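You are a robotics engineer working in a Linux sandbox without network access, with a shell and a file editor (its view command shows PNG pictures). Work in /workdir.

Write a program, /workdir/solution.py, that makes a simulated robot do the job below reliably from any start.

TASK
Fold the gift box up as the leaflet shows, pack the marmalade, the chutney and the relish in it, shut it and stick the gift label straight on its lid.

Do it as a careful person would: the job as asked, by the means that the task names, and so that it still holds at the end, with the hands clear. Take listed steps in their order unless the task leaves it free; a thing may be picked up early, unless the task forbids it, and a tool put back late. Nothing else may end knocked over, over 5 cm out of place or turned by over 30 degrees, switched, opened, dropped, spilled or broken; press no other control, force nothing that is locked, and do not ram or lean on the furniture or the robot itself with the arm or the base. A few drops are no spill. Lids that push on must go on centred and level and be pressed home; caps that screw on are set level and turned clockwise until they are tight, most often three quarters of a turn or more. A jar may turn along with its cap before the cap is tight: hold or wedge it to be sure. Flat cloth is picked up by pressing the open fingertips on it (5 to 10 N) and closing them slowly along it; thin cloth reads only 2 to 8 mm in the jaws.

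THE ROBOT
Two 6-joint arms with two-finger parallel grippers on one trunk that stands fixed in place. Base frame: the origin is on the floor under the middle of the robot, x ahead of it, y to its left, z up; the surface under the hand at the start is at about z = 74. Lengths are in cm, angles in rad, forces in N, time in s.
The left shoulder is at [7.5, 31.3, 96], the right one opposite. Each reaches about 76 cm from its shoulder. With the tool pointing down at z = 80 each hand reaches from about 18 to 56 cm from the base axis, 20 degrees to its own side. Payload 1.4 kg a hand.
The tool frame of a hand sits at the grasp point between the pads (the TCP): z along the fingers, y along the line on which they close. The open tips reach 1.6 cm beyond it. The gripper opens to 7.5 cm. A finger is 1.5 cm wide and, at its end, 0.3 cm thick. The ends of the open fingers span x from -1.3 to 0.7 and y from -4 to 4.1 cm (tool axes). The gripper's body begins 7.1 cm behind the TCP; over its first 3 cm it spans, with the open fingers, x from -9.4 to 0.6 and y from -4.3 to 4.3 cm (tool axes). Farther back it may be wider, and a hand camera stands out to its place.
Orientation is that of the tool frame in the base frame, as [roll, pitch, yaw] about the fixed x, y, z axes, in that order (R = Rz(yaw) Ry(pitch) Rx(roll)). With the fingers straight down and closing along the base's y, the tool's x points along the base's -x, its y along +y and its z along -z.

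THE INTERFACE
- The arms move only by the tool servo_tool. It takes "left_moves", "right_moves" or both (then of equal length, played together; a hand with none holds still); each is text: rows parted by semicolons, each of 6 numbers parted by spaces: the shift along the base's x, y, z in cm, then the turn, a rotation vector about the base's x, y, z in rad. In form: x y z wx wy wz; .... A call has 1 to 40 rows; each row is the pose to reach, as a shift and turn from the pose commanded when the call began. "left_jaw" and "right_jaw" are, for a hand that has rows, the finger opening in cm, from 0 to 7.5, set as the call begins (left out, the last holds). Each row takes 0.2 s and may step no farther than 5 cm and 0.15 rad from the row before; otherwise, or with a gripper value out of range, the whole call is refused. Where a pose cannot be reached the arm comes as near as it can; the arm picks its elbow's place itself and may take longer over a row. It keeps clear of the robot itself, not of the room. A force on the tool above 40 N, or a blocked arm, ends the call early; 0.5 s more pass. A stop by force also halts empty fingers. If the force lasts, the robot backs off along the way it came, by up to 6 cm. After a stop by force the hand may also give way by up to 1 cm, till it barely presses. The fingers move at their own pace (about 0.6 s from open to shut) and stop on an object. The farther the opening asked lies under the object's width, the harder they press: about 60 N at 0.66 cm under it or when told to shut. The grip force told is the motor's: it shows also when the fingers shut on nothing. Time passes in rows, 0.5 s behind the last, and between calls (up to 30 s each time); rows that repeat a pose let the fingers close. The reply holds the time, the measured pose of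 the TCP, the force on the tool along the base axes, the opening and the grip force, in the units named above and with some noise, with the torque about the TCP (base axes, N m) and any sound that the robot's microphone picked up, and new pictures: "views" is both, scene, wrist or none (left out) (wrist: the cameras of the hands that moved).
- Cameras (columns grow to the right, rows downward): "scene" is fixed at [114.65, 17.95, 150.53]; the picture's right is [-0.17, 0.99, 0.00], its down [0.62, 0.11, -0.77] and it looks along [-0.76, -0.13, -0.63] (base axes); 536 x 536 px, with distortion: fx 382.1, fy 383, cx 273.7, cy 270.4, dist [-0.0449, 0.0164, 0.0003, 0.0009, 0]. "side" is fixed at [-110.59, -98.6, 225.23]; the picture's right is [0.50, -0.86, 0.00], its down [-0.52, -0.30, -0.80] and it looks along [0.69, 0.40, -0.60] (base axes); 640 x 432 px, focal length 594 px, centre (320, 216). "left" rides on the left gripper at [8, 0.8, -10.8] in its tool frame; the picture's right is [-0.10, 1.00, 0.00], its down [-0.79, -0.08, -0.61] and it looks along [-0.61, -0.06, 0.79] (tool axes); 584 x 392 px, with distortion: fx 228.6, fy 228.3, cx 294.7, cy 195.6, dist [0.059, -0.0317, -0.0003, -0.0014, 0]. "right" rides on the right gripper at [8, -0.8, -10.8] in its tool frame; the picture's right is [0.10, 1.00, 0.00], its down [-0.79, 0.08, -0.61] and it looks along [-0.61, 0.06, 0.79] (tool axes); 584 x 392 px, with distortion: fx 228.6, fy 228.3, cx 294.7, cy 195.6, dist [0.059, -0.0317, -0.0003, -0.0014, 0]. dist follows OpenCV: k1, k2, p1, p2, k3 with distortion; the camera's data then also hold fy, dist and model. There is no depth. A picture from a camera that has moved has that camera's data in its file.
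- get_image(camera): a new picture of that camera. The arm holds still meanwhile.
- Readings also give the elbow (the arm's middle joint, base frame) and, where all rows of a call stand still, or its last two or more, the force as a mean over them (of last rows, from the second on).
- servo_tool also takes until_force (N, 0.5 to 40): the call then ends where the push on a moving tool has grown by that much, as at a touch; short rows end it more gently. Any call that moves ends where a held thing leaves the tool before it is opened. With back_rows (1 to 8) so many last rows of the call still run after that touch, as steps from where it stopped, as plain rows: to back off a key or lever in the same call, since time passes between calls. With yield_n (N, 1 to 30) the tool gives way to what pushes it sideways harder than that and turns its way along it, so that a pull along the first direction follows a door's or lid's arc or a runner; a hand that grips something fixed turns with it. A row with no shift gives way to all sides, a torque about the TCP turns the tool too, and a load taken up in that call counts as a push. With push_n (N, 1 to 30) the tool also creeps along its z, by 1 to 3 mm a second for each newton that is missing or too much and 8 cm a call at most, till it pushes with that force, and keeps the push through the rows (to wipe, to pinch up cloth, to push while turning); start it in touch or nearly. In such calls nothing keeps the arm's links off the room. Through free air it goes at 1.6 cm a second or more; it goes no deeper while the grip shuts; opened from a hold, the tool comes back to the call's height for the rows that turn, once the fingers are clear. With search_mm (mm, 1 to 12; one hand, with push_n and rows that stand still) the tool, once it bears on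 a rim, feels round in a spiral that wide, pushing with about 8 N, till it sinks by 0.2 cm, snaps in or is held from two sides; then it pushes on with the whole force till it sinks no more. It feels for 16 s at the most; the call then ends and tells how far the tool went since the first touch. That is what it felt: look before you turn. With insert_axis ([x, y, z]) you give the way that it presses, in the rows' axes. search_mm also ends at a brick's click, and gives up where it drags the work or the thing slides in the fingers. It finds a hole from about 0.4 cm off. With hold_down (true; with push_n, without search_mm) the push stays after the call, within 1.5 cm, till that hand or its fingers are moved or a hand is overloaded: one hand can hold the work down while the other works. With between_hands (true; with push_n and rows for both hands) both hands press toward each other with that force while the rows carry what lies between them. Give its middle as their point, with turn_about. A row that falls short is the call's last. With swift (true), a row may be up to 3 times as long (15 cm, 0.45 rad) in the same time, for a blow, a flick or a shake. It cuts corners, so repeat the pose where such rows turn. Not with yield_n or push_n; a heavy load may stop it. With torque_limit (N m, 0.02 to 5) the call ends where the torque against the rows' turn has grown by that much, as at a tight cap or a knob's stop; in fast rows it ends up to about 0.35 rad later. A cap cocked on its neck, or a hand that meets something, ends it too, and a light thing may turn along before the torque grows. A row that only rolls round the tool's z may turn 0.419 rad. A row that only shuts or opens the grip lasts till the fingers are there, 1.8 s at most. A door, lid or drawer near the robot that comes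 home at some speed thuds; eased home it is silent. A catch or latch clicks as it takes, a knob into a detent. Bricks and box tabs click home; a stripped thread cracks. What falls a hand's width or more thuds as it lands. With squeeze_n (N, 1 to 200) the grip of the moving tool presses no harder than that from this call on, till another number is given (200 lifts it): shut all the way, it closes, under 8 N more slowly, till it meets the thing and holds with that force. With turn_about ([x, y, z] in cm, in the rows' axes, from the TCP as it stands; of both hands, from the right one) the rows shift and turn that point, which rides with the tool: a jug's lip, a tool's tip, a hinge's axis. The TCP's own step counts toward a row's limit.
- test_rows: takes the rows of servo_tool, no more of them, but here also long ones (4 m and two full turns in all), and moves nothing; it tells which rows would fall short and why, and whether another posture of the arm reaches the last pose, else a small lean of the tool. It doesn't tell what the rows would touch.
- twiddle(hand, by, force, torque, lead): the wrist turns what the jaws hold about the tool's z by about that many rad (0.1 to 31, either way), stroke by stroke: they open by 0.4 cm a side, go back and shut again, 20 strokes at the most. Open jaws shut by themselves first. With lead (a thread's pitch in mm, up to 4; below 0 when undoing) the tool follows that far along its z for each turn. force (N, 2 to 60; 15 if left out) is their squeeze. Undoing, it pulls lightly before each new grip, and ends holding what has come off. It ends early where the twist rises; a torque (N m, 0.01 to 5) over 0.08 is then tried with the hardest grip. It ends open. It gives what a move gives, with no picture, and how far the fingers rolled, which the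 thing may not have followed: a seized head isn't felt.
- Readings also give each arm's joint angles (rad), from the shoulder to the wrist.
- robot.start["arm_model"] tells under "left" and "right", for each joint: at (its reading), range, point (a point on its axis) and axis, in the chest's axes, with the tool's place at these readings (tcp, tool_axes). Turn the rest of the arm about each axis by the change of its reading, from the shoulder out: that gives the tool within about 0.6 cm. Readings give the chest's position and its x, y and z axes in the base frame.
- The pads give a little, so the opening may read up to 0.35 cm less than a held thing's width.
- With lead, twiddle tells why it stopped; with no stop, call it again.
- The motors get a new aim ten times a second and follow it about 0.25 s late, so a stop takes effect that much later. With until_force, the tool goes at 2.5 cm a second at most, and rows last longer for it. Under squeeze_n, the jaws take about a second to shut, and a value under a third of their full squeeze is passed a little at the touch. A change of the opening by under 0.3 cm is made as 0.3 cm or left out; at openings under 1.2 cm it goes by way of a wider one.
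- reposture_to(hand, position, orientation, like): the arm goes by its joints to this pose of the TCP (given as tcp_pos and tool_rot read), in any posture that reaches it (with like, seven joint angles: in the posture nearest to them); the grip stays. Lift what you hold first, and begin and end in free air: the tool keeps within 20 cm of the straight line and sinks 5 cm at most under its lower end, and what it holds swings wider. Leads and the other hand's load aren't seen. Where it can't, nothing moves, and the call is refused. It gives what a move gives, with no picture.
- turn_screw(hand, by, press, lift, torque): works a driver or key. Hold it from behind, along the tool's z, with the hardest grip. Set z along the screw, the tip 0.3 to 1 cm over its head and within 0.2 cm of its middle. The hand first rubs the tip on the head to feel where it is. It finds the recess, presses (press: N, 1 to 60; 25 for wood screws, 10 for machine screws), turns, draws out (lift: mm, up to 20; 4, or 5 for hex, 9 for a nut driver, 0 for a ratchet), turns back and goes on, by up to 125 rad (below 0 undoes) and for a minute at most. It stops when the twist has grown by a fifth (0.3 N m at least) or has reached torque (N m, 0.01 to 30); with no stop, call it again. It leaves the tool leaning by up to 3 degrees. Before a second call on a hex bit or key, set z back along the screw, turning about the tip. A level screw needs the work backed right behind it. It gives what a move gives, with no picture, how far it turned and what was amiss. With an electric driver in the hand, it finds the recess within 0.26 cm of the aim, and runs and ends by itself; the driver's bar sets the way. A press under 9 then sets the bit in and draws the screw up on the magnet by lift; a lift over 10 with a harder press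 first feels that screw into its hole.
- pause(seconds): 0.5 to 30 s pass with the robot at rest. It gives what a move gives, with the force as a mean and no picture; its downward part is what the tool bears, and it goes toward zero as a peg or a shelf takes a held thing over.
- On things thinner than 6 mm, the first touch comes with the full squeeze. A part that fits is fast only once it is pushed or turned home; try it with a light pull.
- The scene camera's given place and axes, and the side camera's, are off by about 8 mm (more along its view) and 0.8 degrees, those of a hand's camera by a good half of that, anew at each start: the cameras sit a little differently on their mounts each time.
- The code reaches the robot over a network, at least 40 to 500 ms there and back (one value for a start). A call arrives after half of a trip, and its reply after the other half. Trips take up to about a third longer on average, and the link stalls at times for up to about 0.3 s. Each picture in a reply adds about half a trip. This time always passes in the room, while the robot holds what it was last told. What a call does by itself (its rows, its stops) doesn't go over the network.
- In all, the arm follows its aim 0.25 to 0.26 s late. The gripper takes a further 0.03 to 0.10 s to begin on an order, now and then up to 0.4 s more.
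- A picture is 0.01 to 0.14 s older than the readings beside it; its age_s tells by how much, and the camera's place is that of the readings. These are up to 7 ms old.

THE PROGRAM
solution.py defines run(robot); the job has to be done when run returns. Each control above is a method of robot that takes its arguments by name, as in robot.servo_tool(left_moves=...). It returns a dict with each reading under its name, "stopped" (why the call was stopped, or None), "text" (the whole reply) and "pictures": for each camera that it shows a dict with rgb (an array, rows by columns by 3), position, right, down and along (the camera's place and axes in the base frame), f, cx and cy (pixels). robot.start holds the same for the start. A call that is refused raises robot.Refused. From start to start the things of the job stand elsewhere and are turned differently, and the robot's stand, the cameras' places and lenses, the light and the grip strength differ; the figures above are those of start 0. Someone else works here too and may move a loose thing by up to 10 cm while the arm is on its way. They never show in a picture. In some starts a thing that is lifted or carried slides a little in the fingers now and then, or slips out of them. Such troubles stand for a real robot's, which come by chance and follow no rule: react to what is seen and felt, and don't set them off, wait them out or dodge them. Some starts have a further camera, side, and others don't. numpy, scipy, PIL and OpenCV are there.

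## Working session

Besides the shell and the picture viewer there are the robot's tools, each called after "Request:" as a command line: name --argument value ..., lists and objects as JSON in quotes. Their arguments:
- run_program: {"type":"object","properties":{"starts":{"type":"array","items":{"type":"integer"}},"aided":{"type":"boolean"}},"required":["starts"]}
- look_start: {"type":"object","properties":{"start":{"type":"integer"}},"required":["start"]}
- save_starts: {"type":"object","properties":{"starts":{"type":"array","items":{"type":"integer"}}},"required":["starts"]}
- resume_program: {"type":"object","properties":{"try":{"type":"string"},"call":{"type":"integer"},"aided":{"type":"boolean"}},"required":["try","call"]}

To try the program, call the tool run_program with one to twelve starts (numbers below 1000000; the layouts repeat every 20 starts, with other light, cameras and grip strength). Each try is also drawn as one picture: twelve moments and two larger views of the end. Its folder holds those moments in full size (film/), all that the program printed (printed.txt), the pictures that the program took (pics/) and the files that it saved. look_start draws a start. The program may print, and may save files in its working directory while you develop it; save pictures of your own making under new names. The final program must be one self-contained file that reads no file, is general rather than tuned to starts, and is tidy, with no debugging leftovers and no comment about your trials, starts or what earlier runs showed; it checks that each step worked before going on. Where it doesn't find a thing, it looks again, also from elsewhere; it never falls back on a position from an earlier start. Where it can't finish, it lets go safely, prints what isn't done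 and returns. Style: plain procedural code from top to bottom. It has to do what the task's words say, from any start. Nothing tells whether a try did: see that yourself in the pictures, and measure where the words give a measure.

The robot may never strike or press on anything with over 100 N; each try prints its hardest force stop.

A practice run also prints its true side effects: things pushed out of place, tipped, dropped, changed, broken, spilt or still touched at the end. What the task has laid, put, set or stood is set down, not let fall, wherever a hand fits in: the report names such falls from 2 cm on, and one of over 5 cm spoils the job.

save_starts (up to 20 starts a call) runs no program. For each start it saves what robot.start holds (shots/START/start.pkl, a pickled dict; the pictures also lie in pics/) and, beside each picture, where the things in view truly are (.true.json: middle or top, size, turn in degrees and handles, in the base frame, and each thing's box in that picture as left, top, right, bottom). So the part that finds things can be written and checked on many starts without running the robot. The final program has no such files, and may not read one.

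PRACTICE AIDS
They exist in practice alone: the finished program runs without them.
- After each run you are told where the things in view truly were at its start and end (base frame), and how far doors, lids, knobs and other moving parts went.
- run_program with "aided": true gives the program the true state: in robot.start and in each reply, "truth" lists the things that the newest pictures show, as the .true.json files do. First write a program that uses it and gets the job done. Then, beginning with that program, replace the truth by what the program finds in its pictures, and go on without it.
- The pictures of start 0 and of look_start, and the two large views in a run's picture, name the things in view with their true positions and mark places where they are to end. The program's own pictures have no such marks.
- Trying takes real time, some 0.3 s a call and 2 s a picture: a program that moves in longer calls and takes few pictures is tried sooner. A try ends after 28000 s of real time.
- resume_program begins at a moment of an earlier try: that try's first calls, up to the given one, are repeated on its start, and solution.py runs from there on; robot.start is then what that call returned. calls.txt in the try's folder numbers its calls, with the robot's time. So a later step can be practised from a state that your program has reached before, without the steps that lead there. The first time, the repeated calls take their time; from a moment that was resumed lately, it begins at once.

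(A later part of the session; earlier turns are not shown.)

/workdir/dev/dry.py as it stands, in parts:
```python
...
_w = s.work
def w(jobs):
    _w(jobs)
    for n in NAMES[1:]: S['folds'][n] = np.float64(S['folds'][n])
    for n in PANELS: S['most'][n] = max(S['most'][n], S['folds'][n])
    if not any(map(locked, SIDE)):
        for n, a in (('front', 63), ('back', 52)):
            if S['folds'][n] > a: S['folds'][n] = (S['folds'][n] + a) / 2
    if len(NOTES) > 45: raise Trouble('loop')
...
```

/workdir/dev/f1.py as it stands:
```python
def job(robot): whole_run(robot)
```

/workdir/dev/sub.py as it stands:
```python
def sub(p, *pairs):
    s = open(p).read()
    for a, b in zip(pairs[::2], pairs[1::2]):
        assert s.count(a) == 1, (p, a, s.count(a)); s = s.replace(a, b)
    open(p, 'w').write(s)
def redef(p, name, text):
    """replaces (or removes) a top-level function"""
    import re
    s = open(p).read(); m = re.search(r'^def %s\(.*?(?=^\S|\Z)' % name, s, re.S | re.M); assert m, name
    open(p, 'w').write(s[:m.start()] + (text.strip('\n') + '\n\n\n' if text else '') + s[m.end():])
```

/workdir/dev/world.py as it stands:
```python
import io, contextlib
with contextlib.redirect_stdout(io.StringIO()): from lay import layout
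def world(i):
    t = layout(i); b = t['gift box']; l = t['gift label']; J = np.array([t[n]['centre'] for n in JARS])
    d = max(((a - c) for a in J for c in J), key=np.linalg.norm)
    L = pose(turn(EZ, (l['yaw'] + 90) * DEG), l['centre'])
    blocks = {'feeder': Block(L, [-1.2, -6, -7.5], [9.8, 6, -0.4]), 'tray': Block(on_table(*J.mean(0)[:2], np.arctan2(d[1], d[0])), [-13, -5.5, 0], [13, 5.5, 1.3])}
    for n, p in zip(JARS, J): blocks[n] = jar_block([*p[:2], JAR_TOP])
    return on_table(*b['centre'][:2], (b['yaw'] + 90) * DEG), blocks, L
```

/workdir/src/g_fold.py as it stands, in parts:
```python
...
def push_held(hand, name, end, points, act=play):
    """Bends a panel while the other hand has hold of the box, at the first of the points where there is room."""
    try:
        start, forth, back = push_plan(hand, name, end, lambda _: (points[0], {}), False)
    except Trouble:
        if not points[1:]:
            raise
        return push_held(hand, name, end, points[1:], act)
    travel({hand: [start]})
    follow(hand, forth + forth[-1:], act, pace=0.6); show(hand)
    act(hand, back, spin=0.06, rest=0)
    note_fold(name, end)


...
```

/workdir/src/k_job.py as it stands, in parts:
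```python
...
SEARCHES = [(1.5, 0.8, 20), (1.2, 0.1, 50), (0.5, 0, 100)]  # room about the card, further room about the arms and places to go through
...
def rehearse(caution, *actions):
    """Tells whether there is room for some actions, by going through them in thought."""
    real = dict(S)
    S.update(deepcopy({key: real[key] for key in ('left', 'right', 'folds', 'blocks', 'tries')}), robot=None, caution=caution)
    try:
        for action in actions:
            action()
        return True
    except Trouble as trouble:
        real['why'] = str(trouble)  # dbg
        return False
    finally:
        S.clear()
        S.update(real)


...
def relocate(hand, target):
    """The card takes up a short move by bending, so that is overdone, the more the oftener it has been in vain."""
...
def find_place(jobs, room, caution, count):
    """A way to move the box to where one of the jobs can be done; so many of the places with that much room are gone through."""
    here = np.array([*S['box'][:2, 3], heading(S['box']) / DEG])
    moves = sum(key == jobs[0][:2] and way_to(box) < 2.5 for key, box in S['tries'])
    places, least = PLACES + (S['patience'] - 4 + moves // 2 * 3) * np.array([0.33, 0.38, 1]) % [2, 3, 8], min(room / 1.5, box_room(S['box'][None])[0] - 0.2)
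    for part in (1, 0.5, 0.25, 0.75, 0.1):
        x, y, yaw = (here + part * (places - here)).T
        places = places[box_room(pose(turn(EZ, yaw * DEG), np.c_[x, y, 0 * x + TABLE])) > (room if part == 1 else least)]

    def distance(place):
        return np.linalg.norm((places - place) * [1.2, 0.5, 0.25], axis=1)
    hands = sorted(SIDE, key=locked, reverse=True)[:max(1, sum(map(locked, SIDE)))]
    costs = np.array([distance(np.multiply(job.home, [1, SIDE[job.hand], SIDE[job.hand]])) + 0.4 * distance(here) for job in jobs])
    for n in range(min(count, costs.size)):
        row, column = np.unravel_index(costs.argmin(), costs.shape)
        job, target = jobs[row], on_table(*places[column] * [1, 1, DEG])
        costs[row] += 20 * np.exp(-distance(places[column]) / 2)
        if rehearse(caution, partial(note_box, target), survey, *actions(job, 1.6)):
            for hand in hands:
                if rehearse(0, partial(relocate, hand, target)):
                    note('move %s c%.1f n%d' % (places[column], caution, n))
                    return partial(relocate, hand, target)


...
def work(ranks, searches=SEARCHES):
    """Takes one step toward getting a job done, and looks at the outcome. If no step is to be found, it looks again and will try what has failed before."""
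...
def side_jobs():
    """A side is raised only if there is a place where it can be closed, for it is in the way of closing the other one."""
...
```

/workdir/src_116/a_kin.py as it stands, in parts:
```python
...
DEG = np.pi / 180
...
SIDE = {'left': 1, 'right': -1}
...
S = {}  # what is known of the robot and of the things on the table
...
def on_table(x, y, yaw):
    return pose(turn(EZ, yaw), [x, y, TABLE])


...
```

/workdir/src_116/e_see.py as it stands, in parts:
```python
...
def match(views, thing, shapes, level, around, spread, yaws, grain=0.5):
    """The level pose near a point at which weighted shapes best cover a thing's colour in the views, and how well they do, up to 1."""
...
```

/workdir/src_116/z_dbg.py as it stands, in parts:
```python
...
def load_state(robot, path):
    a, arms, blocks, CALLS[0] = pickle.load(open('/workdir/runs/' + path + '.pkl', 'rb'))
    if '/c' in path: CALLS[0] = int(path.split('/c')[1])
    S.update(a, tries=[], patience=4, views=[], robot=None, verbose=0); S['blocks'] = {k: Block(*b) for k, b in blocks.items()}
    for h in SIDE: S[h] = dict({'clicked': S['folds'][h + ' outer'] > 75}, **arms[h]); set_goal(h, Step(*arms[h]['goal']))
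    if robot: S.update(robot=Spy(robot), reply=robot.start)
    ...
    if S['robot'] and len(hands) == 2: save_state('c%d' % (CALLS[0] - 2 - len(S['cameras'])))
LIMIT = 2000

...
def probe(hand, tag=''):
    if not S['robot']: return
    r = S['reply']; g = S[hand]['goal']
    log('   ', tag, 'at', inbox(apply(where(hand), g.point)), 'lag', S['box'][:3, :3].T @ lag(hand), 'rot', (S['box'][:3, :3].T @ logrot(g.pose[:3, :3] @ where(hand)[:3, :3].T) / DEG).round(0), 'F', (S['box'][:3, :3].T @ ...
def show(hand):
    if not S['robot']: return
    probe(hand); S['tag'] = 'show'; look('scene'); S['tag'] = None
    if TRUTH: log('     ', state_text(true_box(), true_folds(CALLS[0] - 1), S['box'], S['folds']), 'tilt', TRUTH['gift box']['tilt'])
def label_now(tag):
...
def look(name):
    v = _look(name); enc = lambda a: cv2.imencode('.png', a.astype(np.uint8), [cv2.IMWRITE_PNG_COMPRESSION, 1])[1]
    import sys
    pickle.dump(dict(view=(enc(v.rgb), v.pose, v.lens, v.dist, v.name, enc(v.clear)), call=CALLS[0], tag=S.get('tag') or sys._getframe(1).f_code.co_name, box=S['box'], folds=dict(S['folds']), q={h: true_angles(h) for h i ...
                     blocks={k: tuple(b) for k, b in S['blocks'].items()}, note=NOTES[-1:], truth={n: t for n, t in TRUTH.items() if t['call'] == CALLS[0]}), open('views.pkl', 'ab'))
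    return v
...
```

```bash
cd /workdir; cat src/d_cam.py src/e_see.py src/f_things.py
```

```text
# ---------------------------------------------------------------- cameras

View = namedtuple('View', 'rgb pose lens dist name clear')  # clear is 0 where the robot may be in the picture, else 1
PLATFORM = np.array(balls(range(-5, 16, 4), range(-42, 43, 3), [83.5], 3.6, 0) + balls([0], [0], range(88, 170, 4), 5, 0))[:, :4]


def camera_pose(picture):
    return pose(np.array([picture['right'], picture['down'], picture['along']]).T, picture['position'])


def view_of(name, picture):
    """A picture with the best known pose of its camera."""
    lens = np.array([[picture['f'], 0, picture['cx']], [0, picture.get('fy', picture['f']), picture['cy']], [0, 0, 1]])
    T = where(name) @ S[name]['mount'] if name in SIDE else S['cameras'][name]
    view = View(np.asarray(picture['rgb']), T, lens, np.array(picture.get('dist', np.zeros(5)), float), name, np.ones(np.shape(picture['rgb'])[:2], np.float32))
    parts = [PLATFORM]
    for hand in SIDE:
        q = true_angles(hand)
        parts += [np.c_[body(hand, q, opening(hand)), RADII + 0.25], np.linspace([6, 30 * SIDE[hand], 92, 7], [*links(hand, q)[2][:3, 3], 6], 8)]
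    parts = np.concatenate(parts)
    for pixel, (x, y, depth), radius in zip(project(view, parts[:, :3]), apply(inv(T), parts[:, :3]), parts[:, 3]):
        if depth > 1.5 * radius:
            size = picture['f'] * radius / depth * np.array([np.linalg.norm([x, y, depth]) / depth, 1]) + 2
            cv2.ellipse(view.clear, pixel.round().astype(int).tolist(), size.astype(int).tolist(), np.arctan2(y, x) / DEG, 0, 360, 0, -1)
    return view


def look(name):
    return view_of(name, S['robot'].get_image(camera=name)['pictures'][name])


def project(view, points):
    x, y, z = np.moveaxis(apply(inv(view.pose), points), -1, 0)
    x, y = x / np.maximum(z, 0.01), y / np.maximum(z, 0.01)
    k1, k2, p1, p2, k3 = view.dist
    r2 = np.minimum(x * x + y * y, 2.6)
    scale = 1 + k1 * r2 + k2 * r2 ** 2 + k3 * r2 ** 3
    bent = np.stack([x * scale + 2 * p1 * x * y + p2 * (r2 + 2 * x * x), y * scale + p1 * (r2 + 2 * y * y) + 2 * p2 * x * y], -1)
    return np.where((x * x + y * y < 9)[..., None], bent * np.diag(view.lens)[:2] + view.lens[:2, 2], -999)


def rays(view, pixels):
    straight = cv2.undistortPoints(np.reshape(pixels, (-1, 1, 2)).astype(float), view.lens, view.dist)[:, 0]
    return np.c_[straight, np.ones(len(straight))] @ view.pose[:3, :3].T


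def on_level(view, pixels, z):
    way = rays(view, pixels)
    return view.pose[:3, 3] + way * (z - view.pose[2, 3]) / way[:, 2:]


def in_picture(view, pixels, border=3):
    return ((pixels > border) & (pixels < np.array(view.rgb.shape[1::-1]) - border)).all(-1)


def sample(image, pixels):
    """An image's values at an array of places, rows by columns by 2."""
    return cv2.remap(image, (pixels - 0.5).astype(np.float32), None, cv2.INTER_LINEAR, borderMode=cv2.BORDER_REPLICATE)

# ---------------------------------------------------------------- finding things

def rectangle(low_x, high_x, half):
    return np.array([(low_x, -half), (low_x, half), (high_x, half), (high_x, -half)])


def disc(radius, middle=(0, 0)):
    return radius * turn(EZ, np.arange(0, 360, 10) * DEG)[:, :2, 0] + middle


def hull(points):
    return cv2.convexHull(np.float32(points[:, :2]), clockwise=True)[:, 0].astype(float)


def hues(view):
    """The smoothed picture and its redness."""
    rgb = cv2.GaussianBlur(view.rgb.astype(np.float32), (0, 0), 0.6)
    return rgb, (rgb[..., 0] - rgb[..., 1]) / (rgb[..., 0] + rgb[..., 1] + 25)


def likeness(view, thing):
    """How much each pixel has the colour of a thing, from -1 to 1."""
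    rgb, red = hues(view)
    r, g, b = np.moveaxis(rgb, -1, 0)
    pale = (b + 10) / (g + 10)
    table = np.median(np.r_[pale[(red > 0.03) & (red < 0.15) & (g > 130)], 0.7])
    white = (pale - table) / max(0.98 - table, 0.1)
    tests = {'card': [np.where((red > 0.2) & (g - b < 0.17 * (r - b) + 4), 6 * red - 1.2, np.where((red > 0.03) & (g > 70), -1, -0.1))],
             'tray': [(150 - r) / 40, (r - b - 15) / 10],
             'marmalade': [(r - b - 100) / 30, (g - b - 30) / 20],
             'chutney': [(red - 0.16) / 0.08, (0.25 * (r - b) - g + b) / 6],
             'relish': [(g - r) / 15],
             'label': [(b / (cv2.dilate(b, np.ones((31, 31))) + 1) - 0.76) / 0.1, (g - 110) / 30],
             'feeder': [np.clip((white - 0.47) / 0.27, 0, 1) * (g - 140) / 40],
             'leaflet': [(pale - 0.79 - 0.15 * np.log((g + 10) / 170)) / 0.07, (g - 60) / 20]}
    return np.clip(np.min(tests[thing], 0), -1, 1).astype(np.float32)


def match(views, thing, shapes, level, around, spread, yaws, grain=0.5):
    """The level pose near a point at which weighted shapes best cover a thing's colour in the views, and how well they do, up to 1."""
    reach = int(max(np.linalg.norm(corners, axis=1).max() for corners, _ in shapes) / grain) + 2
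    steps = grain * np.arange(-reach - int(spread / grain), reach + int(spread / grain) + 1)
    ground = np.dstack(np.meshgrid(around[0] + steps, around[1] + steps, level))
    votes, counts = np.zeros((2, len(steps), len(steps)), np.float32)
    for view in views:
        pixels = project(view, ground)
        seen = in_picture(view, pixels) * sample(view.clear, pixels)
        votes += seen * sample(likeness(view, thing), pixels)
        counts += seen
    found, votes = [], cv2.GaussianBlur(votes / np.maximum(counts, 1), (0, 0), 0.12 / grain)
    for yaw in yaws:
        pattern = np.zeros((2 * reach + 1,) * 2, np.float32)
        for corners, weight in shapes:
            cv2.fillPoly(pattern, [np.round(16 * (corners @ turn(EZ, yaw)[:2, :2].T / grain + reach)).astype(np.int32)], weight, shift=4)
        _, best, _, at = cv2.minMaxLoc(cv2.matchTemplate(votes, pattern, cv2.TM_CCORR))
        found.append((pose(turn(EZ, yaw), ground[at[1] + reach, at[0] + reach]), best / np.abs(pattern).sum()))
    return max(found, key=lambda one: one[1])


HALF = [(-11.1, 0), (-11.4, .7), (-12.1, 1.0), (-12.09, 9.5), (-11.88, 9.5), (-11.73, 12.16), (-10.29, 14.7), (-6.5, 14.7), (-6.1, 14.25), (-5.78, 14.25),
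        (-5.78, 16.33), (-5.38, 16.33), (-5.38, 17), (-5.08, 23.2), (5.08, 23.2), (5.38, 17), (5.38, 16.33), (5.78, 16.33), (5.78, 14.25), (6.1, 14.25), (6.5, 14.7), (10.29, 14.7),
        (11.75, 12.16), (11.9, 9.5), (12.13, 9.5), (12.45, 8.72), (12.78, 10.45), (13.88, 11.94), (15.37, 13.19), (16.98, 14.25), (20.42, 14.25), (22.38, 8.72), (23.13, 8.72),
        (23.13, 8.25), (26.9, 8.25), (27.9, 7.98), (28.63, 7.25), (28.89, 6.25), (28.89, 0)]
OUTLINE = np.array(whole(HALF))


def edge_samples(corners, gap=0.6, least=1.2, trim=0.35):
    """Points along the longer edges of an outline, and their outward normals."""
    points, normals = [], []
    for a, b, normal in zip(corners, np.roll(corners, -1, 0), edge_normals(corners)):
        length = np.linalg.norm(b - a)
        if length >= least:
            for along in np.linspace(trim, length - trim, max(2, int(length / gap))):
                points.append(a + along * (b - a) / length)
                normals.append(normal)
    return np.array(points), np.array(normals)


def blank_edges(view, reach):
    """Points of the flat blank's outline, the pixels within reach where card turns to table there, and the ways across the edge."""
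    points, normals = edge_samples(OUTLINE)
    on_tab = (np.abs(points[:, 1]) > 23) & (np.abs(np.abs(points[:, 0]) - 3) < 1.4)
    facing = ((view.pose[:2, 3] - points) * normals).sum(1) > 0
    points, normals = np.c_[points, np.where(facing, 0, CARD)], np.c_[normals, 0 * facing]
    pixels = project(view, points)
    along = project(view, points + 0.1 * np.cross(EZ, normals)) - pixels
    ways = along[:, ::-1] * [1, -1] / (np.linalg.norm(along, axis=1, keepdims=True) + 1e-9)
    ways *= np.sign(((project(view, points + 0.1 * normals) - pixels) * ways).sum(1, keepdims=True))
    steps = np.arange(-reach - 4, reach + 4.01, 0.5)
    lines, k, (rgb, red) = pixels[:, None] + steps[:, None] * ways[:, None], np.arange(8, len(steps) - 8), hues(view)
    red, green = sample(red, lines), sample(rgb[..., 1], lines)
    within, beyond = (red[:, k - 6] + red[:, k - 8]) / 2, (red[:, k + 6] + red[:, k + 8]) / 2
    falls = (red[:, k - 2] - red[:, k + 2]) * (1 - 0.3 * np.abs(steps[k]) / reach)
    falls *= (within > 0.36) & (beyond < 0.3) & (beyond > 0.02) & (green[:, k + 6] > green[:, k - 6] + 20)
    best = k[falls.argmax(1)]
    light = np.take_along_axis(sample((view.rgb[..., 1].astype(np.float32) / 255) ** 2.2, lines), best[:, None] + np.arange(-6, 7), 1)
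    card, table = light[:, :2].mean(1, keepdims=True), light[:, -2:].mean(1, keepdims=True)
    bare = np.clip((light - card) / (table - card + 1e-6), -0.3, 1.3).sum(1)
    found = pixels + (steps[best] + 0.5 * (6.8 - bare))[:, None] * ways
    good = (falls.max(1) > 0.08) & in_picture(view, found, 5) & ~on_tab
    return points[good], found[good], ways[good]


def sight_blank(view):
    """A camera's pose in the frame of the flat blank and the weight of that knowledge, if the blank shows well."""
    blank = match([view], 'card', [(OUTLINE, 1)], TABLE, S['box'][:2, 3], 14, heading(S['box']) + np.arange(-24, 25, 2) * DEG)[0]
    view = view._replace(pose=inv(blank) @ view.pose)
    for reach in (16, 10, 5, 3, 2):
        points, pixels, normals = blank_edges(view, reach)
        if len(points) < 70:
            return None
        fit = least_squares(lambda x: np.r_[((project(view._replace(pose=nudge(view.pose, x)), points) - pixels) * normals).sum(1), x / [3, 3, 3, 0.15, 0.15, 0.15]],
                            np.zeros(6), loss='cauchy', f_scale=reach / 4)
        view = view._replace(pose=nudge(view.pose, fit.x))
    if np.percentile(np.abs(fit.fun), 80) > 0.7:
        return None
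    doubt = 0.3 * np.linalg.inv(fit.jac.T @ fit.jac + 1e-6 * np.eye(6)) + np.diag([0.04] * 3 + [0.0015] * 3) ** 2
    return view.pose, np.linalg.cholesky(np.linalg.inv(doubt)).T


def solve_arms(sights):
    """Finds the joints' offsets, the places of the shoulders and cameras and the blank's pose that fit the hands' sights of the blank, and gives the misfit."""
    blank, mounts = S['box'], {hand: S[hand]['mount'] for hand in SIDE}
    homes = {hand: ik(hand, pose(DOWN, [33, 30 * s, 85]))[0] for hand, s in SIDE.items()}  # here the readings tell the tool's place best
    sagged = {hand: q + unread(hand, q) for hand, q in homes.items()}

    def misses(x):
        S['box'] = blank @ pose(turn(EZ, x[2]), [x[0], x[1], 0])
        parts = [x[3:] / np.tile([0.45 * DEG] * 3 + [2.5 * DEG] * 3 + [0.3, 0.3, 0.65] + [0.3 * DEG] * 3 + [0.15] * 3, 2)]
        for hand, errors in zip(SIDE, x[3:].reshape(2, -1)):
            base = placed(turn(EY, -0.83 * DEG), as_read(hand, homes[hand])[:3, 3] + errors[12:], as_read(hand, sagged[hand] + errors[:6])[:3, 3])
            S[hand].update(offset=errors[:6], mount=nudge(mounts[hand], errors[6:12]), base=base, stand=base)
            angles, cameras, weights = map(np.array, zip(*sights[hand]))
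            miss = np.linalg.inv(S['box'] @ cameras) @ fk(hand, angles + errors[:6]) @ S[hand]['mount']
            parts.append((weights @ np.c_[miss[:, :3, 3], logrot(miss[:, :3, :3])][..., None]).ravel())
        return np.concatenate(parts)
    misfit = np.sqrt(np.mean(misses(least_squares(misses, np.zeros(33), loss='soft_l1', f_scale=2).x) ** 2))
    log('cal %.2f n=%d' % (misfit, sum(map(len, sights.values()))))
    return misfit


def viewpoint(hand, targets, eye, roll=None):
    """A step that has a hand's camera at about eye, with the targets in its picture and clear of the fingers; roll is a wish for the last joint."""
    eyes = eye + np.mgrid[-9:10:3, -9:10:4.5, -4:9:4].reshape(3, -1, 1).transpose(1, 2, 0)
    along = unit(unit(targets - eyes).mean(1, keepdims=True))
    sideways = unit(np.cross(along, EX + 0.01 * EY))
    turns = np.concatenate([turn(EZ, np.arange(0, 360, 20) * DEG) @ turn(EY, pitch * DEG) for pitch in (18, 27)])
    poses = placed(np.stack([np.cross(sideways, along), sideways, along], -1) @ turns, eyes, S[hand]['mount'][:3, 3]).reshape(-1, 4, 4)
    cameras, (q, margin), now = poses @ S[hand]['mount'], ik(hand, poses), ik(hand, where(hand))[0]
    x, y, z = np.moveaxis(apply(np.linalg.inv(cameras), targets), -1, 0)
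    lost = ((abs(x) > 1.2 * z) | (y < -0.8 * z) | (y > 0.33 * z)).mean(1) + 0.5 * ((abs(x) < 0.6 * z) & (y > -0.1 * z)).mean(1)
    costs = np.linalg.norm(cameras[:, :3, 3] - eye, axis=1) + 80 * lost + 999 * (margin < 0.13) + (3 * np.linalg.norm(q - now, axis=1) + 2 * abs(q[:, 5]) if roll is None else 12 * abs(q[:, 5] - roll))
    steps = Step(poses[np.argsort(costs)[:500]], S[hand]['goal'].jaw)
    roomy = slack_of_reachable(hand, steps) > 1.2
    return steps._replace(pose=steps.pose[roomy.argmax()]) if roomy.any() else parked(hand)


def look_at(hand, target, away, roll=None):
    travel({hand: [viewpoint(hand, target + np.c_[disc(7), np.zeros(36)], target + away, roll)]})
    return look(hand)


def look_round_blank(higher):
    """Looks at the flat blank from many places; gives the views with their joint angles, and each hand's sights of the blank."""
    target, looks, sights = apply(S['box'], [4, 0, 0]), [], {hand: [] for hand in SIDE}
    for hand, s in SIDE.items():
        for x, y, z, roll in [(8, 24, 22, -1.6), (-6, 10, 32, -0.9), (6, 8, 28, 0), (-8, 16, 24, 0.6), (-4, 4, 30, 1.5), (4, 20, 28, 1.3)]:
            looks.append((look_at(hand, target, [x, s * y, z + higher], roll), true_angles(hand)))
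            if sight := sight_blank(looks[-1][0]):
                sights[hand].append((true_angles(hand), *sight))
        park(hand)
    return looks, sights


def calibrate_arms():
    """Finds the flat blank, learns the errors of the arms from looks at it, and gives those views."""
    views = [view_of(*item) for item in S['robot'].start['pictures'].items()]
    given = {hand: {key: S[hand][key] for key in ('offset', 'base', 'stand', 'mount')} for hand in SIDE}
    for higher in (0, 3, 6):
        S['box'], fit = match(views, 'card', [(OUTLINE, 1)], TABLE, (40, 0), 45, np.arange(-90, 91, 3) * DEG)
        S['blocks'] = {'things': Block(np.eye(4), [0, -99, 0], [99, 99, TABLE + 8]),
                       'leaflet': Block(np.eye(4), [max(S['box'][0, 3], 25) + 30, -99, 0], [199, 99, TABLE + 28])}
        travel({hand: [parked(hand)._replace(jaw=0)] for hand in SIDE})
        if fit > 0.35:
            looks, sights = look_round_blank(higher)
            good = min(map(len, sights.values())) > 2 and solve_arms(sights) < 2.5
            for hand in SIDE:
                S[hand].update({} if good else given[hand])
                anchor(hand)
            if good:
                return [view._replace(pose=fk(view.name, q + S[view.name]['offset']) @ S[view.name]['mount']) for view, q in looks]
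        views = [look(name) for name in [*SIDE, *S['cameras']]]
    raise Trouble('the flat box is not to be made out')


def calibrate_cameras():
    """Learns the poses of the fixed cameras from the flat blank and gives their views; one that doesn't see it is left out from now on."""
    views = [look(name) for name in S['cameras']]
    S['cameras'] = {view.name: S['box'] @ sight[0] for view in views if (sight := sight_blank(view))}
    return [view._replace(pose=S['cameras'][view.name]) for view in views if view.name in S['cameras']]


# ---------------------------------------------------------------- the things round the box

JARS = ('marmalade', 'chutney', 'relish')
JAR_RADIUS, JAR_HEIGHT, JAR_TOP = 2.2, 4.2, 78.8
TRAY = rectangle(-13, 13, 5.5)
LABEL, LABEL_LEVEL = rectangle(-4.25, 4.25, 3), 81.5  # its frame lies in its middle, with x toward the top of its lettering


def find_leaflet(views):
    shapes = [(rectangle(-2.5, 2, 27), -1), (rectangle(0, 2, 21), 1)]
    return match(views, 'leaflet', shapes, TABLE, S['box'][:2, 3] + [38, 0], 28, np.arange(-45, 46, 2) * DEG)


def find_green_lid(views):
    shapes = [(disc(5), -0.3), (disc(3.6), 0), (disc(JAR_RADIUS), 1)]
    return match(views, 'relish', shapes, JAR_TOP, (45, 0), 70, [0])


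def find_tray(views, near):
    shapes = [(rectangle(-16, 16, 8.5), -1), (TRAY, 1), (rectangle(-10, 10, 2), 0)]
    return match(views, 'tray', shapes, TABLE + 0.8, near[:2, 3], 12, np.arange(0, 180, 3) * DEG)


def find_feeder(views):
    shapes = [(rectangle(-1, 9.5, 5.8), -0.6), (LABEL, 1)]
    return match(views, 'feeder', shapes, LABEL_LEVEL, (45, 0), 75, np.arange(0, 360, 6) * DEG)


def find_jar(views, name, around, spread):
    """The lid must have the jar's colour, and what lies round the jar must not."""
    foot = np.r_[around, JAR_TOP - JAR_HEIGHT]
    leans = [(view.pose[:2, 3] - around) * JAR_HEIGHT / (view.pose[2, 3] - foot[2]) for view in views]
    shapes = [(disc(3.4), -1), (hull(np.r_[disc(JAR_RADIUS), disc(2, np.mean(leans, 0))]), 0), (disc(JAR_RADIUS), 1)]
    return match(views, name, shapes, JAR_TOP, around, spread, [0], 0.1)


def find_label(views, near):
    shapes = [(LABEL + 0.6 * np.sign(LABEL), -1), (LABEL, 1), (LABEL - 0.9 * np.sign(LABEL), 0)]
    return match(views, 'label', shapes, near[2, 3], near[:2, 3], 2, heading(near) + np.arange(-18, 18.1, 0.75) * DEG, 0.05)


def jar_block(place):
    return Block(shift(place), [-2, -2, -JAR_HEIGHT], [2, 2, 0])


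def in_box(point):
    return outside(PANELS['base'].corners, apply(inv(S['box']), point)) < -1


def packed(name):
    return in_box(S['blocks'][name].pose[:3, 3])


def jar_top(place):
    """A jar stands on the tray, on the box's floor or on the table."""
    floors = [level for T, corners, level in [(S['blocks']['tray'].pose, TRAY, 0.6), (S['box'], PANELS['base'].corners, CARD)] if outside(corners, apply(inv(T), [*place, TABLE])) < 0]
    return np.array([*place, TABLE + JAR_HEIGHT + max(floors, default=0)])


def note_jar(name, place):
    S['blocks'][name] = jar_block(jar_top(place))


def note_tray(tray):
    S['blocks']['tray'] = Block(tray, [-13.5, -6, -1], [13.5, 6, 0.5])


def note_label(label):
    S['blocks']['feeder'] = Block(label, [-1.2, -6, -7.5], [9.8, 6, -0.4])


def seek_jar(hand, name):
    """Looks from above for a jar, from farther off too if need be, and for the tray and the other jars."""
    top, views = S['blocks'][name].pose[:3, 3], []
    for away, spread in [([-2, 0, 23], 13), ([-8, 8 * SIDE[hand], 34], 25), ([2, -10 * SIDE[hand], 34], 35)]:
        views.append(look_at(hand, top, away))
        tray, fit = find_tray(views, S['blocks']['tray'].pose); log('tray', fit, (tray - S['blocks']['tray'].pose)[:2, 3])
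        if fit > 0.5:
            note_tray(tray)
        found = {jar: find_jar(views, jar, S['blocks'][jar].pose[:2, 3], spread) for jar in JARS if not packed(jar)}
        log('jars', *[(jar[0], seen[:2, 3] - TRUTH[jar]['centre'][:2] if jar in TRUTH else '', round(fit, 2)) for jar, (seen, fit) in found.items()])
        for jar, (seen, fit) in found.items():
            if fit > 0.5:
                note_jar(jar, seen[:2, 3])
        if found[name][1] > 0.5:
            return
    raise Trouble('the %s is not to be found' % name)


def find_things():
    """Finds the blank and what stands round it, with further looks over the table as long as something is in doubt."""
    views = calibrate_arms() + calibrate_cameras()
    for aside in (0, 35, 20):
        if aside:
            views += [look_at(hand, S['box'][:3, 3] + [12, s * aside, 0], [-10, 0, 36]) for hand, s in SIDE.items()]
        (leaflet, relish, label), fits = zip(find_leaflet(views), find_green_lid(views), find_feeder(views)); log('things', np.array(fits))
        if np.greater(fits, [0.45, 0.55, 0.55]).all():
            break
    check(min(fits[1:]) > 0.4, 'the jars or the label are not to be found')
    tray = find_tray(views, relish)[0]
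    S.update(seen=card_state(), blocks={'leaflet': Block(leaflet @ pose(turn(EY, 26 * DEG), ZERO), [-0.5, -22, 0], [16, 22, 32])})
    note_tray(tray)
    note_label(label)
    for name in JARS:
        note_jar(name, find_jar(views, name, tray[:2, 3], 12)[0][:2, 3])
    seek_jar('left' if tray[1, 3] > 0 else 'right', JARS[1])
    feet = [(S['box'], OUTLINE), (leaflet, rectangle(0, 10, 21)), (tray, TRAY), (label, rectangle(-1, 9.5, 5.8))]
    S['table'] = hull(np.concatenate([corners @ T[:2, :2].T + T[:2, 3] for T, corners in feet]))
```

```bash
cd /workdir; cat > dev/strip.py <<'EOF'
"""python3 dev/strip.py OUT : the tidy single file"""
import re, glob, sys, ast
text = ''.join(open(f).read().rstrip('\n') + '\n\n\n' for f in sorted(glob.glob('/workdir/src/[a-y]_*.py')))
out = []
for line in text.split('\n'):
    if line.endswith('# dbg') or re.match(r'\s*(for hand in SIDE: )?(log|note|say|chosen|tracked|probe|show|label_now)\(', line): continue
    out.append(re.sub(r'; (log|note|say|probe|show|label_now)\(.*$', '', line).replace('except Trouble as trouble:', 'except Trouble:'))
text = '\n'.join(out).rstrip('\n') + '\n'
text = re.sub(r'    misfit = (.*)\n    return misfit\n', r'    return \1\n', text).replace('for n in range(min(count', 'for _ in range(min(count')
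open(sys.argv[1], 'w').write(text)
import builtins
tree = ast.parse(text)
loads = {n.id for n in ast.walk(tree) if isinstance(n, ast.Name) and isinstance(n.ctx, ast.Load)}
top = set()
for n in tree.body:
    if isinstance(n, (ast.FunctionDef, ast.ClassDef)): top.add(n.name)
    elif isinstance(n, (ast.Import, ast.ImportFrom)): top |= {(a.asname or a.name) for a in n.names}
    else: top |= {m.id for t in getattr(n, 'targets', []) for m in ast.walk(t) if isinstance(m, ast.Name)}
print('lines', text.count('\n'), 'longest', max(map(len, out)), 'unused', top - loads - {'run'})
for f in tree.body:
    if isinstance(f, ast.FunctionDef):
        st = {n.id for n in ast.walk(f) if isinstance(n, ast.Name) and isinstance(n.ctx, ast.Store)} | {n.arg for n in ast.walk(f) if isinstance(n, ast.arg)} | {n.name for n in ast.walk(f) if isinstance(n, (ast.FunctionDef, ast.ExceptHandler)) and n.name and n is not f}
        ld = {n.id for n in ast.walk(f) if isinstance(n, ast.Name) and isinstance(n.ctx, ast.Load)}
        if st - ld - {'_'}: print(f.name, 'unused', st - ld - {'_'})
        if ld - st - top - set(dir(builtins)): print(f.name, 'undefined', ld - st - top - set(dir(builtins)))
EOF
python3 dev/strip.py /tmp/final.py; grep -c ';' /tmp/final.py; cat /tmp/a /tmp/b
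```

```text
lines 2276 longest 228 unused {'on_level'}
22
116_start83/c637 OK 5s crease_flaps l;shut_lid l;move [42. 0. 16.] c0.8 n0;move_label r
116_start83/c570 OK 6s crease_flaps l;shut_lid l;move [42. 0. 16.] c0.8 n0;move_label r
```

```bash
cd /workdir; python3 - <<'EOF'
exec(open('dev/sub.py').read())
redef('src/d_cam.py', 'on_level', '')
EOF
./mk dev/f1.py; cat > dev/t18.py <<'EOF'
exec(open('dev/o.py').read())
for lid, tuck in [(-8, 40), (0, 60), (25, 60), (40, 70)]:
    load_state(None,'116_start83/c637'); S['folds'].update(lid=lid, tuck=tuck)
    print(lid, tuck, [rehearse(0, partial(shut_lid, h)) for h in SIDE], end=' ')
    S['verbose']=1
    print([rehearse(0, partial(carry_box, h, on_table(40, -6, 0))) for h in SIDE])
EOF
OMP_NUM_THREADS=1 PYTHONPATH=. python3 dev/t18.py | cut -c1-150; cat /tmp/b; grep -n ';' /tmp/final.py | grep -v '"""' | cut -c1-160
```

```text
511:            options[hand + '_moves'] = '; '.join(' '.join('%.5f' % v for v in np.r_[T[:3, 3] - start[:3, 3], logrot(T[:3, :3] @ start[:3, :3].T)]) for T in Traceback (most recent call last):
  File "/workdir/dev/t18.py", line 1, in <module>
    exec(open('dev/o.py').read())
    ~~~~^^^^^^^^^^^^^^^^^^^^^^^^^
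  File "<string>", line 6, in <module>
  File "/workdir/solution.py", line 9, in <module>
    import cv2
ModuleNotFoundError: No module named 'cv2'
```

```bash
cd /workdir; OMP_NUM_THREADS=1 python3 - < dev/t18.py | cut -c1-150; cat /tmp/b
```

```text
-8 40 [False, False]   take the box l 0.48 (-5.6 -4.5 3.4 z+0-4-8 x+0+8-4) (-6.0 -1.3 3.4 z+0-4-8 x-0+8-4) (-6.0 -1.3 3.4 z+0-4-8 x-0+8-4)
  take the box r 0.25 (-5.7 4.5 3.4 z-0+2-9 x+0-9-2) (-6.5 7.7 3.4 z-0+2-9 x+0-9-2) (-6.5 7.7 3.4 z-0+2-9 x+0-9-2)
[True, True]
0 60 [True, False]   take the box l -1.16 (-5.7 4.5 3.4 z+0-6-7 x+0+7-6) (-6.5 7.7 3.4 z+0-6-7 x-0+7-6) (-6.5 7.7 3.4 z+0-6-7 x-0+7-6)
    step 1 (-5.7 4.5 3.4 z+0-6-7 x+0+7-6) tuck#67 -1.16
    step 1 (-5.6 -4.5 3.4 z+0-4-8 x+0+8-4) tuck#67 -1.31
  take the box r 0.07 (-5.7 4.5 3.4 z+0+0-9 x+0-9+0) (-6.5 7.7 3.4 z+0+0-9 x+0-9+0) (-6.5 7.7 3.4 z+0+0-9 x+0-9+0)
  tight: step 1 of 6 left top#33 0.07
[False, True]
25 60 [True, False]   take the box l -9.00 (-5.7 4.5 3.4 z+0-6-7 x+0+7-6) (-6.5 7.7 3.4 z+0-6-7 x-0+7-6) (-6.5 7.7 3.4 z+0-6-7 x-0+7-6)
    step 1 (-5.7 4.5 3.4 z+0-6-7 x+0+7-6) left wing#20 -2.43
    step 3 (-6.5 7.7 3.4 z+0-4-8 x-0+8-4) tuck#64 -3.09
  take the box r -1.41 (-5.7 -4.5 3.4 z-0+4-8 x+0+8+4) (-6.0 -1.3 3.4 z-0+4-8 x-0+8+4) (-6.0 -1.3 3.4 z-0+4-8 x-0+8+4)
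    step 3 (-6.5 7.7 3.4 z+0-4-8 x+0-8+4) left inner#34 -1.41
    step 1 (-5.7 -4.5 3.4 z-0+4-8 x+0+8+4) right inner#12 -1.41
[False, False]
40 70 [True, False]   take the box l -9.00 (-5.6 -4.5 3.4 z+0-4-8 x+0+8-4) (-6.0 -1.3 3.4 z+0-4-8 x-0+8-4) (-6.0 -1.3 3.4 z+0-4-8 x-0+8-4)
    step 4 (-6.4 2.1 3.4 z+0-4-8 x-1+8-4) tuck#41 -2.21
    step 3 (-6.5 7.7 3.4 z+0-4-8 x-0+8-4) left wing#55 -2.30
  take the box r -1.61 (-5.7 -4.5 3.4 z-0+4-8 x+0+8+4) (-6.0 -1.3 3.4 z-0+4-8 x-0+8+4) (-6.0 -1.3 3.4 z-0+4-8 x-0+8+4)
    step 3 (-6.0 -1.3 3.4 z-0+6-7 x-0+7+6) right front ear#12 -1.57
    step 0 (-5.7 -4.5 8.4 z-0+4-8 x+0+8+4) lid#21 -1.61
[False, False]
Traceback (most recent call last):
  File "/workdir/dev/dry2.py", line 6, in <module>
    try: main()
         ~~~~^^
  File "/workdir/solution.py", line 2407, in main
    load_state(robot, FROM); wrapped(job)
    
  File "/workdir/solution.py", line 2254, in fold_box
    for name, spot in zip(JARS, [(1.7, -4.7), (-0.7, 0), (1.7, 4.7)]):
            ^^^^^^^^^^^^^^^^^
  File "<string>", line 12, in w
  File "/workdir/solution.py", line 2192, in work
    action()
        ~~^^
  File "/workdir/solution.py", line 2178, in next_action
    return job[:3], actions(job)[1]
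    ^^^^^^^^^^^^^^^^^^^
  File "/workdir/solution.py", line 2244, in side_jobs
    work([jobs])
    
  File "/workdir/solution.py", line 2108, in rehearse
    finally:
    
TypeError: w() takes 1 positional argument but 2 were given
```

```bash
cd /workdir; cat dev/dry.py
```

```text
# kinematic dry run of the whole job on layouts
import sys; sys.path.insert(0, '/workdir')
exec(open('dev/o.py').read()); exec(open('dev/world.py').read())
import time
def setup(i):
    vs = start_views(i); B, blocks, L = world(i); S['box'] = B
    s.calibrate_arms = lambda: [v._replace(pose=B @ g[0]) for v in vs for g in [sight_blank(v)] if g]; s.calibrate_cameras = list; s.seek_jar = lambda *a: 0; s.look_at = lambda *a: s.calibrate_arms()[0]
    S['robot'] = None; find_things(); NOTES.clear(); survey()
s.label_on_lid = lambda: np.eye(4) if NOTES[-1].startswith('move_label') else None
_w = s.work
def w(jobs):
    _w(jobs)
    for n in NAMES[1:]: S['folds'][n] = np.float64(S['folds'][n])
    for n in PANELS: S['most'][n] = max(S['most'][n], S['folds'][n])
    if not any(map(locked, SIDE)):
        for n, a in (('front', 63), ('back', 52)):
            if S['folds'][n] > a: S['folds'][n] = (S['folds'][n] + a) / 2
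    if len(NOTES) > 45: raise Trouble('loop')
s.work = w
if __name__ == '__main__':
  for i in map(int, sys.argv[1:]):
    setup(i); t = time.time(); e = 'OK'
    try: main()
    except Trouble as x: e = 'FAIL %s / %s' % (x, S['why']); save_state('runs/dry%d' % i)
    print(i, e, '%.0fs' % (time.time() - t), ';'.join(' '.join(n.split())[4:].replace('c0.8 ', '') if n[:5] == 'move ' else n if n[0] == 'T' else n.split()[0][:7].replace('pinch_u', 'p').replace('fold_ea', 'e').replace('move_ja', 'j') + '.' + n.split()[1] for n in NOTES), flush=True)
```

```bash
cd /workdir; python3 - <<'EOF'
exec(open('dev/sub.py').read())
sub('dev/dry.py', "def w(jobs):\n    _w(jobs)", "def w(*jobs):\n    _w(*jobs)")
sub('src/z_dbg.py', "    probe(hand); S['tag'] = 'show'; look('scene'); S['tag'] = None\n", "    probe(hand)\n", "    S['tag'] = 'show'; look('scene'); S['tag'] = None\n", "", "LIMIT = 2000", "LIMIT = 2150")
EOF
./mk dev/f1.py; cat > dev/t19.py <<'EOF'
exec(open('dev/o.py').read())
load_state(None,'116_start58/c375'); s.SEARCHES[1:] = []; S['verbose'] = 0
work(side_jobs()); print(NOTES[-3:])
load_state(None,'116_start64/c538'); S['tries'] = [((raise_side, 'left'), S['box'])] * 2; s.slide_box = lambda t: print(t[:2, 3], S['box'][:2, 3]); S['robot'] = 1; relocate('left', on_table(44, -18, -16 * DEG))
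EOF
OMP_NUM_THREADS=1 timeout 100 python3 - < dev/t19.py; rm -rf src_117; cp -r src src_117
```

```text
['move [ 36. -12. -16.] c0.8 n4', 'move [ 32.   3. -24.] c0.8 n17']
[ 43.34 -17.94] [ 44.44 -18.04]
```

Request:
run_program --starts '[118,104,103,116,113,102,115,117,100,107,111,119]'

```text
start 118: the program ran to its end; ended at 1103 s after 498 calls; force stops 0; side effects: none; picture: runs/117_start118/film.png
truly, at the start (base frame, cm): gift box middle [38.9, -18.4, 74.1], turned -80.0 degrees; marmalade middle [65.2, 6.9, 76.7], turned 83.0 degrees; gift box inside top [39.3, -18.4, 74.3], turned -80.0 degrees; chutney middle [57.1, 6.6, 76.7], turned 92.0 degrees; relish middle [48.9, 6.3, 76.7], turned 101.0 degrees; gift label middle [26.8, -61.5, 81.5], turned -101.0 degrees; gift box front wall middle [30.1, -19.9, 74.1], turned to 0.0 degrees (shut 90.0, open 0.0); gift box right front ear middle [32.3, -31.7, 74.1], turned to -0.0 degrees (shut 90.0, open 0.0); gift box right outer wall middle [41.1, -31.4, 74.1], turned to -0.0 degrees (shut 90.0, open 0.0); gift box right wall top middle [41.7, -34.9, 74.1], turned to 0.0 degrees (shut 90.0, open 0.0); gift box left front ear middle [28.2, -8.1, 74.1], turned to -0.0 degrees (shut 90.0, open 0.0); gift box back wall middle [47.7, -16.9, 74.1], turned to -0.0 degrees (shut 90.0, open 0.0); gift box left outer wall middle [36.7, -5.5, 74.1], turned to -0.0 degrees (shut 90.0, open 0.0); gift box right inner wall middle [42.3, -38.4, 74.1], turned to 0.0 degrees (shut 90.0, open 0.0); gift box right back ear middle [49.5, -28.8, 74.1], turned to 0.0 degrees (shut 90.0, open 0.0); gift box left wall top middle [36.1, -2.0, 74.1], turned to 0.0 degrees (shut 90.0, open 0.0)
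truly, at the end (base frame, cm): gift box middle [36.7, -21.6, 74.1], turned -96.0 degrees; marmalade middle [65.3, 6.9, 76.7], turned 83.0 degrees; gift box inside top [37.1, -21.6, 74.3], turned -96.0 degrees; chutney middle [57.1, 6.6, 76.7], turned 92.0 degrees; relish middle [48.9, 6.3, 76.7], turned 101.0 degrees; gift label middle [26.8, -61.5, 81.5], turned -101.0 degrees; gift box right front ear middle [31.7, -30.8, 77.8], turned to 84.4 degrees (shut 90.0, open 0.0); gift box right lid wing middle [48.2, -33.9, 83.7], turned to -1.3 degrees (shut 90.0, open 0.0); gift box right back ear middle [40.7, -32.4, 78.0], turned to 68.3 degrees (shut 90.0, open 0.0); gift box right inner wall middle [34.7, -41.6, 74.6], turned to 9.7 degrees (shut 90.0, open 0.0); gift box right wall top middle [35.0, -38.2, 74.2], turned to -1.1 degrees (shut 90.0, open 0.0); gift box right outer wall middle [35.4, -34.6, 74.2], turned to 0.1 degrees (shut 90.0, open 0.0); gift box front wall middle [30.2, -20.9, 77.3], turned to 74.6 degrees (shut 90.0, open 0.0); gift box lid middle [49.3, -22.8, 83.8], turned to -15.2 degrees (shut 90.0, open 0.0); gift box back wall middle [43.9, -22.3, 77.0], turned to 60.9 degrees (shut 90.0, open 0.0); gift box tuck flap middle [55.2, -23.4, 89.6], turned to -4.3 degrees (shut 90.0, open 0.0)
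truly, parts that move: gift box front wall turns from 90 (shut) to 0 (open) degrees: 0 at the start, 0 to 138 on the way, 74.6 at the end; gift box right front ear turns from 90 (shut) to 0 (open) degrees: -0 at the start, -5.5 to 160.9 on the way, 84.4 at the end; gift box right outer wall turns from 90 (shut) to 0 (open) degrees: -0 at the start, -0.1 to 7.5 on the way, 0.1 at the end; gift box right wall top turns from 90 (shut) to 0 (open) degrees: 0 at the start, -4.2 to 6.6 on the way, -1.1 at the end; gift box left front ear turns from 90 (shut) to 0 (open) degrees: -0 at the start, -5.5 to 168.2 on the way, 88.4 at the end; gift box back wall turns from 90 (shut) to 0 (open) degrees: -0 at the start, -0 to 83.9 on the way, 60.9 at the end; gift box left outer wall turns from 90 (shut) to 0 (open) degrees: -0 at the start, -0 to 90.6 on the way, 19.5 at the end; gift box right inner wall turns from 90 (shut) to 0 (open) degrees: 0 at the start, 0 to 35.6 on the way, 9.7 at the end
Not done: folding the box, packing the jars, shutting the box, sticking the label on straight (there is no room on the table to go on).
real 3368 cpu 534 jobs 25

start 104: the program ran to its end; ended at 1425 s after 675 calls; force stops 0; side effects: none; picture: runs/117_start104/film.png
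truly, at the start (base frame, cm): gift box middle [25.8, -15.2, 74.1], turned -122.0 degrees; marmalade middle [36.7, 34.5, 76.7], turned 163.0 degrees; gift box inside top [26.1, -15.4, 74.3], turned -122.0 degrees; chutney middle [35.5, 26.3, 76.7], turned 172.0 degrees; relish middle [34.3, 18.2, 76.7], turned -179.0 degrees; gift label middle [27.1, -49.3, 81.5], turned -91.0 degrees; gift box left inner wall middle [36.5, 1.9, 74.1], turned to 0.0 degrees (shut 90.0, open 0.0); gift box left wall top middle [34.6, -1.1, 74.1], turned to 0.0 degrees (shut 90.0, open 0.0); gift box left front ear middle [24.7, -0.4, 74.1], turned to -0.0 degrees (shut 90.0, open 0.0); jar tray middle [35.5, 26.3, 74.6], turned 172.0 degrees; gift box left outer wall middle [32.7, -4.1, 74.1], turned to -0.0 degrees (shut 90.0, open 0.0); gift box back wall middle [33.3, -20.0, 74.1], turned to -0.0 degrees (shut 90.0, open 0.0); gift box left back ear middle [39.6, -9.7, 74.1], turned to 0.0 degrees (shut 90.0, open 0.0); gift box front wall middle [18.3, -10.5, 74.1], turned to 0.0 degrees (shut 90.0, open 0.0); gift box lid middle [40.7, -24.6, 74.1], turned to -0.0 degrees (shut 90.0, open 0.0); gift box left lid wing middle [46.6, -15.2, 74.1], turned to 0.0 degrees (shut 90.0, open 0.0)
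truly, at the end (base frame, cm): gift box middle [40.3, -0.1, 74.1], turned -86.0 degrees; gift label middle [40.7, -2.9, 80.6], turned -87.0 degrees; label feeder middle [31.2, -49.4, 77.7], turned -91.0 degrees; jar tray middle [35.5, 26.3, 74.6], turned 172.0 degrees; gift box left wall top middle [39.7, 9.4, 80.7], turned to 90.3 degrees (shut 90.0, open 0.0); gift box right wall top middle [40.9, -9.6, 80.6], turned to 92.2 degrees (shut 90.0, open 0.0); gift box left outer wall middle [39.7, 9.7, 77.4], turned to 89.6 degrees (shut 90.0, open 0.0); gift box right outer wall middle [41.0, -10.0, 77.4], turned to 89.6 degrees (shut 90.0, open 0.0); gift box left inner wall middle [39.8, 9.0, 77.4], turned to 89.1 degrees (shut 90.0, open 0.0); gift box right inner wall middle [40.9, -9.2, 77.4], turned to 87.2 degrees (shut 90.0, open 0.0); gift box left lid wing middle [39.9, 8.0, 78.1], turned to 103.2 degrees (shut 90.0, open 0.0); gift box right lid wing middle [41.0, -8.2, 78.1], turned to 103.2 degrees (shut 90.0, open 0.0); gift box lid middle [40.4, -0.1, 80.4], turned to 91.2 degrees (shut 90.0, open 0.0); gift box front wall middle [34.7, -0.5, 77.4], turned to 89.2 degrees (shut 90.0, open 0.0); gift box tuck flap middle [35.0, -0.5, 77.3], turned to 88.4 degrees (shut 90.0, open 0.0)
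truly, parts that move: gift box left inner wall turns from 90 (shut) to 0 (open) degrees: 0 at the start, 0 to 106.8 on the way, 89.1 at the end; gift box left wall top turns from 90 (shut) to 0 (open) degrees: 0 at the start, -0.4 to 98.1 on the way, 90.3 at the end; gift box left front ear turns from 90 (shut) to 0 (open) degrees: -0 at the start, -5.7 to 161.1 on the way, 89.5 at the end; gift box left outer wall turns from 90 (shut) to 0 (open) degrees: -0 at the start, -0.1 to 90.4 on the way, 89.6 at the end; gift box back wall turns from 90 (shut) to 0 (open) degrees: -0 at the start, -0.1 to 91.2 on the way, 91.2 at the end; gift box left back ear turns from 90 (shut) to 0 (open) degrees: 0 at the start, -1.3 to 152 on the way, 89.5 at the end; gift box front wall turns from 90 (shut) to 0 (open) degrees: 0 at the start, 0 to 137.8 on the way, 89.2 at the end; gift box lid turns from 90 (shut) to 0 (open) degrees: -0 at the start, -49.2 to 91.3 on the way, 91.2 at the end
real 4215 cpu 152 jobs 29

start 103: the program ran to its end; ended at 1704 s after 859 calls; force stops 0; side effects: none; picture: runs/117_start103/film.png
truly, at the start (base frame, cm): gift box middle [27.3, -7.9, 74.1], turned -98.0 degrees; marmalade middle [38.8, 25.6, 76.7], turned 95.0 degrees; gift box inside top [27.7, -8.0, 74.3], turned -98.0 degrees; chutney middle [30.8, 23.6, 76.7], turned 104.0 degrees; relish middle [22.8, 21.6, 76.7], turned 113.0 degrees; gift label middle [49.4, -38.7, 81.5], turned -60.0 degrees; gift box left inner wall middle [29.9, 12.1, 74.1], turned to 0.0 degrees (shut 90.0, open 0.0); gift box left wall top middle [29.5, 8.6, 74.1], turned to 0.0 degrees (shut 90.0, open 0.0); gift box left outer wall middle [29.0, 5.1, 74.1], turned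 to -0.0 degrees (shut 90.0, open 0.0); gift box left back ear middle [37.6, 2.8, 74.1], turned to 0.0 degrees (shut 90.0, open 0.0); jar tray middle [30.8, 23.6, 74.6], turned 104.0 degrees; gift box left front ear middle [20.2, 5.1, 74.1], turned to -0.0 degrees (shut 90.0, open 0.0); gift box left lid wing middle [46.3, 0.8, 74.1], turned to 0.0 degrees (shut 90.0, open 0.0); gift box front wall middle [18.5, -6.8, 74.1], turned to 0.0 degrees (shut 90.0, open 0.0); gift box back wall middle [36.1, -9.1, 74.1], turned to -0.0 degrees (shut 90.0, open 0.0); gift box right outer wall middle [25.6, -20.9, 74.1], turned to -0.0 degrees (shut 90.0, open 0.0)
truly, at the end (base frame, cm): gift box middle [42.8, -4.4, 74.1], turned -91.0 degrees; marmalade middle [43.7, -9.8, 76.4], turned 81.0 degrees; chutney middle [40.6, -5.0, 76.4], turned 40.0 degrees; relish middle [44.3, 0.3, 76.4], turned -90.0 degrees; gift label middle [49.4, -38.7, 81.5], turned -60.0 degrees; gift box right lid wing middle [42.3, -12.6, 81.9], turned to 101.8 degrees (shut 90.0, open 0.0); gift box tuck flap middle [36.6, -4.3, 86.4], turned to 46.6 degrees (shut 90.0, open 0.0); gift box right wall top middle [42.6, -14.0, 80.6], turned to 91.8 degrees (shut 90.0, open 0.0); gift box left lid wing middle [42.7, 3.7, 81.9], turned to 103.1 degrees (shut 90.0, open 0.0); gift box left wall top middle [43.1, 5.1, 80.7], turned to 89.8 degrees (shut 90.0, open 0.0); gift box lid middle [43.9, -4.5, 83.8], turned to 53.8 degrees (shut 90.0, open 0.0); gift box right outer wall middle [42.6, -14.3, 77.4], turned to 89.6 degrees (shut 90.0, open 0.0); gift box left inner wall middle [43.1, 4.7, 77.5], turned to 89.6 degrees (shut 90.0, open 0.0); gift box left outer wall middle [43.1, 5.4, 77.4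], turned to 89.6 degrees (shut 90.0, open 0.0); gift box front wall middle [37.2, -4.3, 77.4], turned to 90.0 degrees (shut 90.0, open 0.0); gift box back wall middle [48.4, -4.6, 77.4], turned to 90.9 degrees (shut 90.0, open 0.0)
truly, parts that move: gift box left inner wall turns from 90 (shut) to 0 (open) degrees: 0 at the start, 0 to 111.4 on the way, 89.6 at the end; gift box left wall top turns from 90 (shut) to 0 (open) degrees: 0 at the start, -0.6 to 94.4 on the way, 89.8 at the end; gift box left outer wall turns from 90 (shut) to 0 (open) degrees: -0 at the start, -0.1 to 90.4 on the way, 89.6 at the end; gift box left back ear turns from 90 (shut) to 0 (open) degrees: 0 at the start, -1.3 to 150.5 on the way, 89.5 at the end; gift box left front ear turns from 90 (shut) to 0 (open) degrees: -0 at the start, -4.9 to 171.9 on the way, 89.5 at the end; gift box left lid wing turns from 90 (shut) to 0 (open) degrees: 0 at the start, 0 to 172 on the way, 103.1 at the end; gift box front wall turns from 90 (shut) to 0 (open) degrees: 0 at the start, -0.1 to 137.3 on the way, 90 at the end; gift box back wall turns from 90 (shut) to 0 (open) degrees: -0 at the start, -0 to 91.2 on the way, 90.9 at the end
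GAVE UP  ['shut_lid l ', 'TROUBLE the box has been moved']
real 4833 cpu 198 jobs 40

start 116: the program ran to its end; ended at 1271 s after 591 calls; force stops 0; side effects: none; picture: runs/117_start116/film.png
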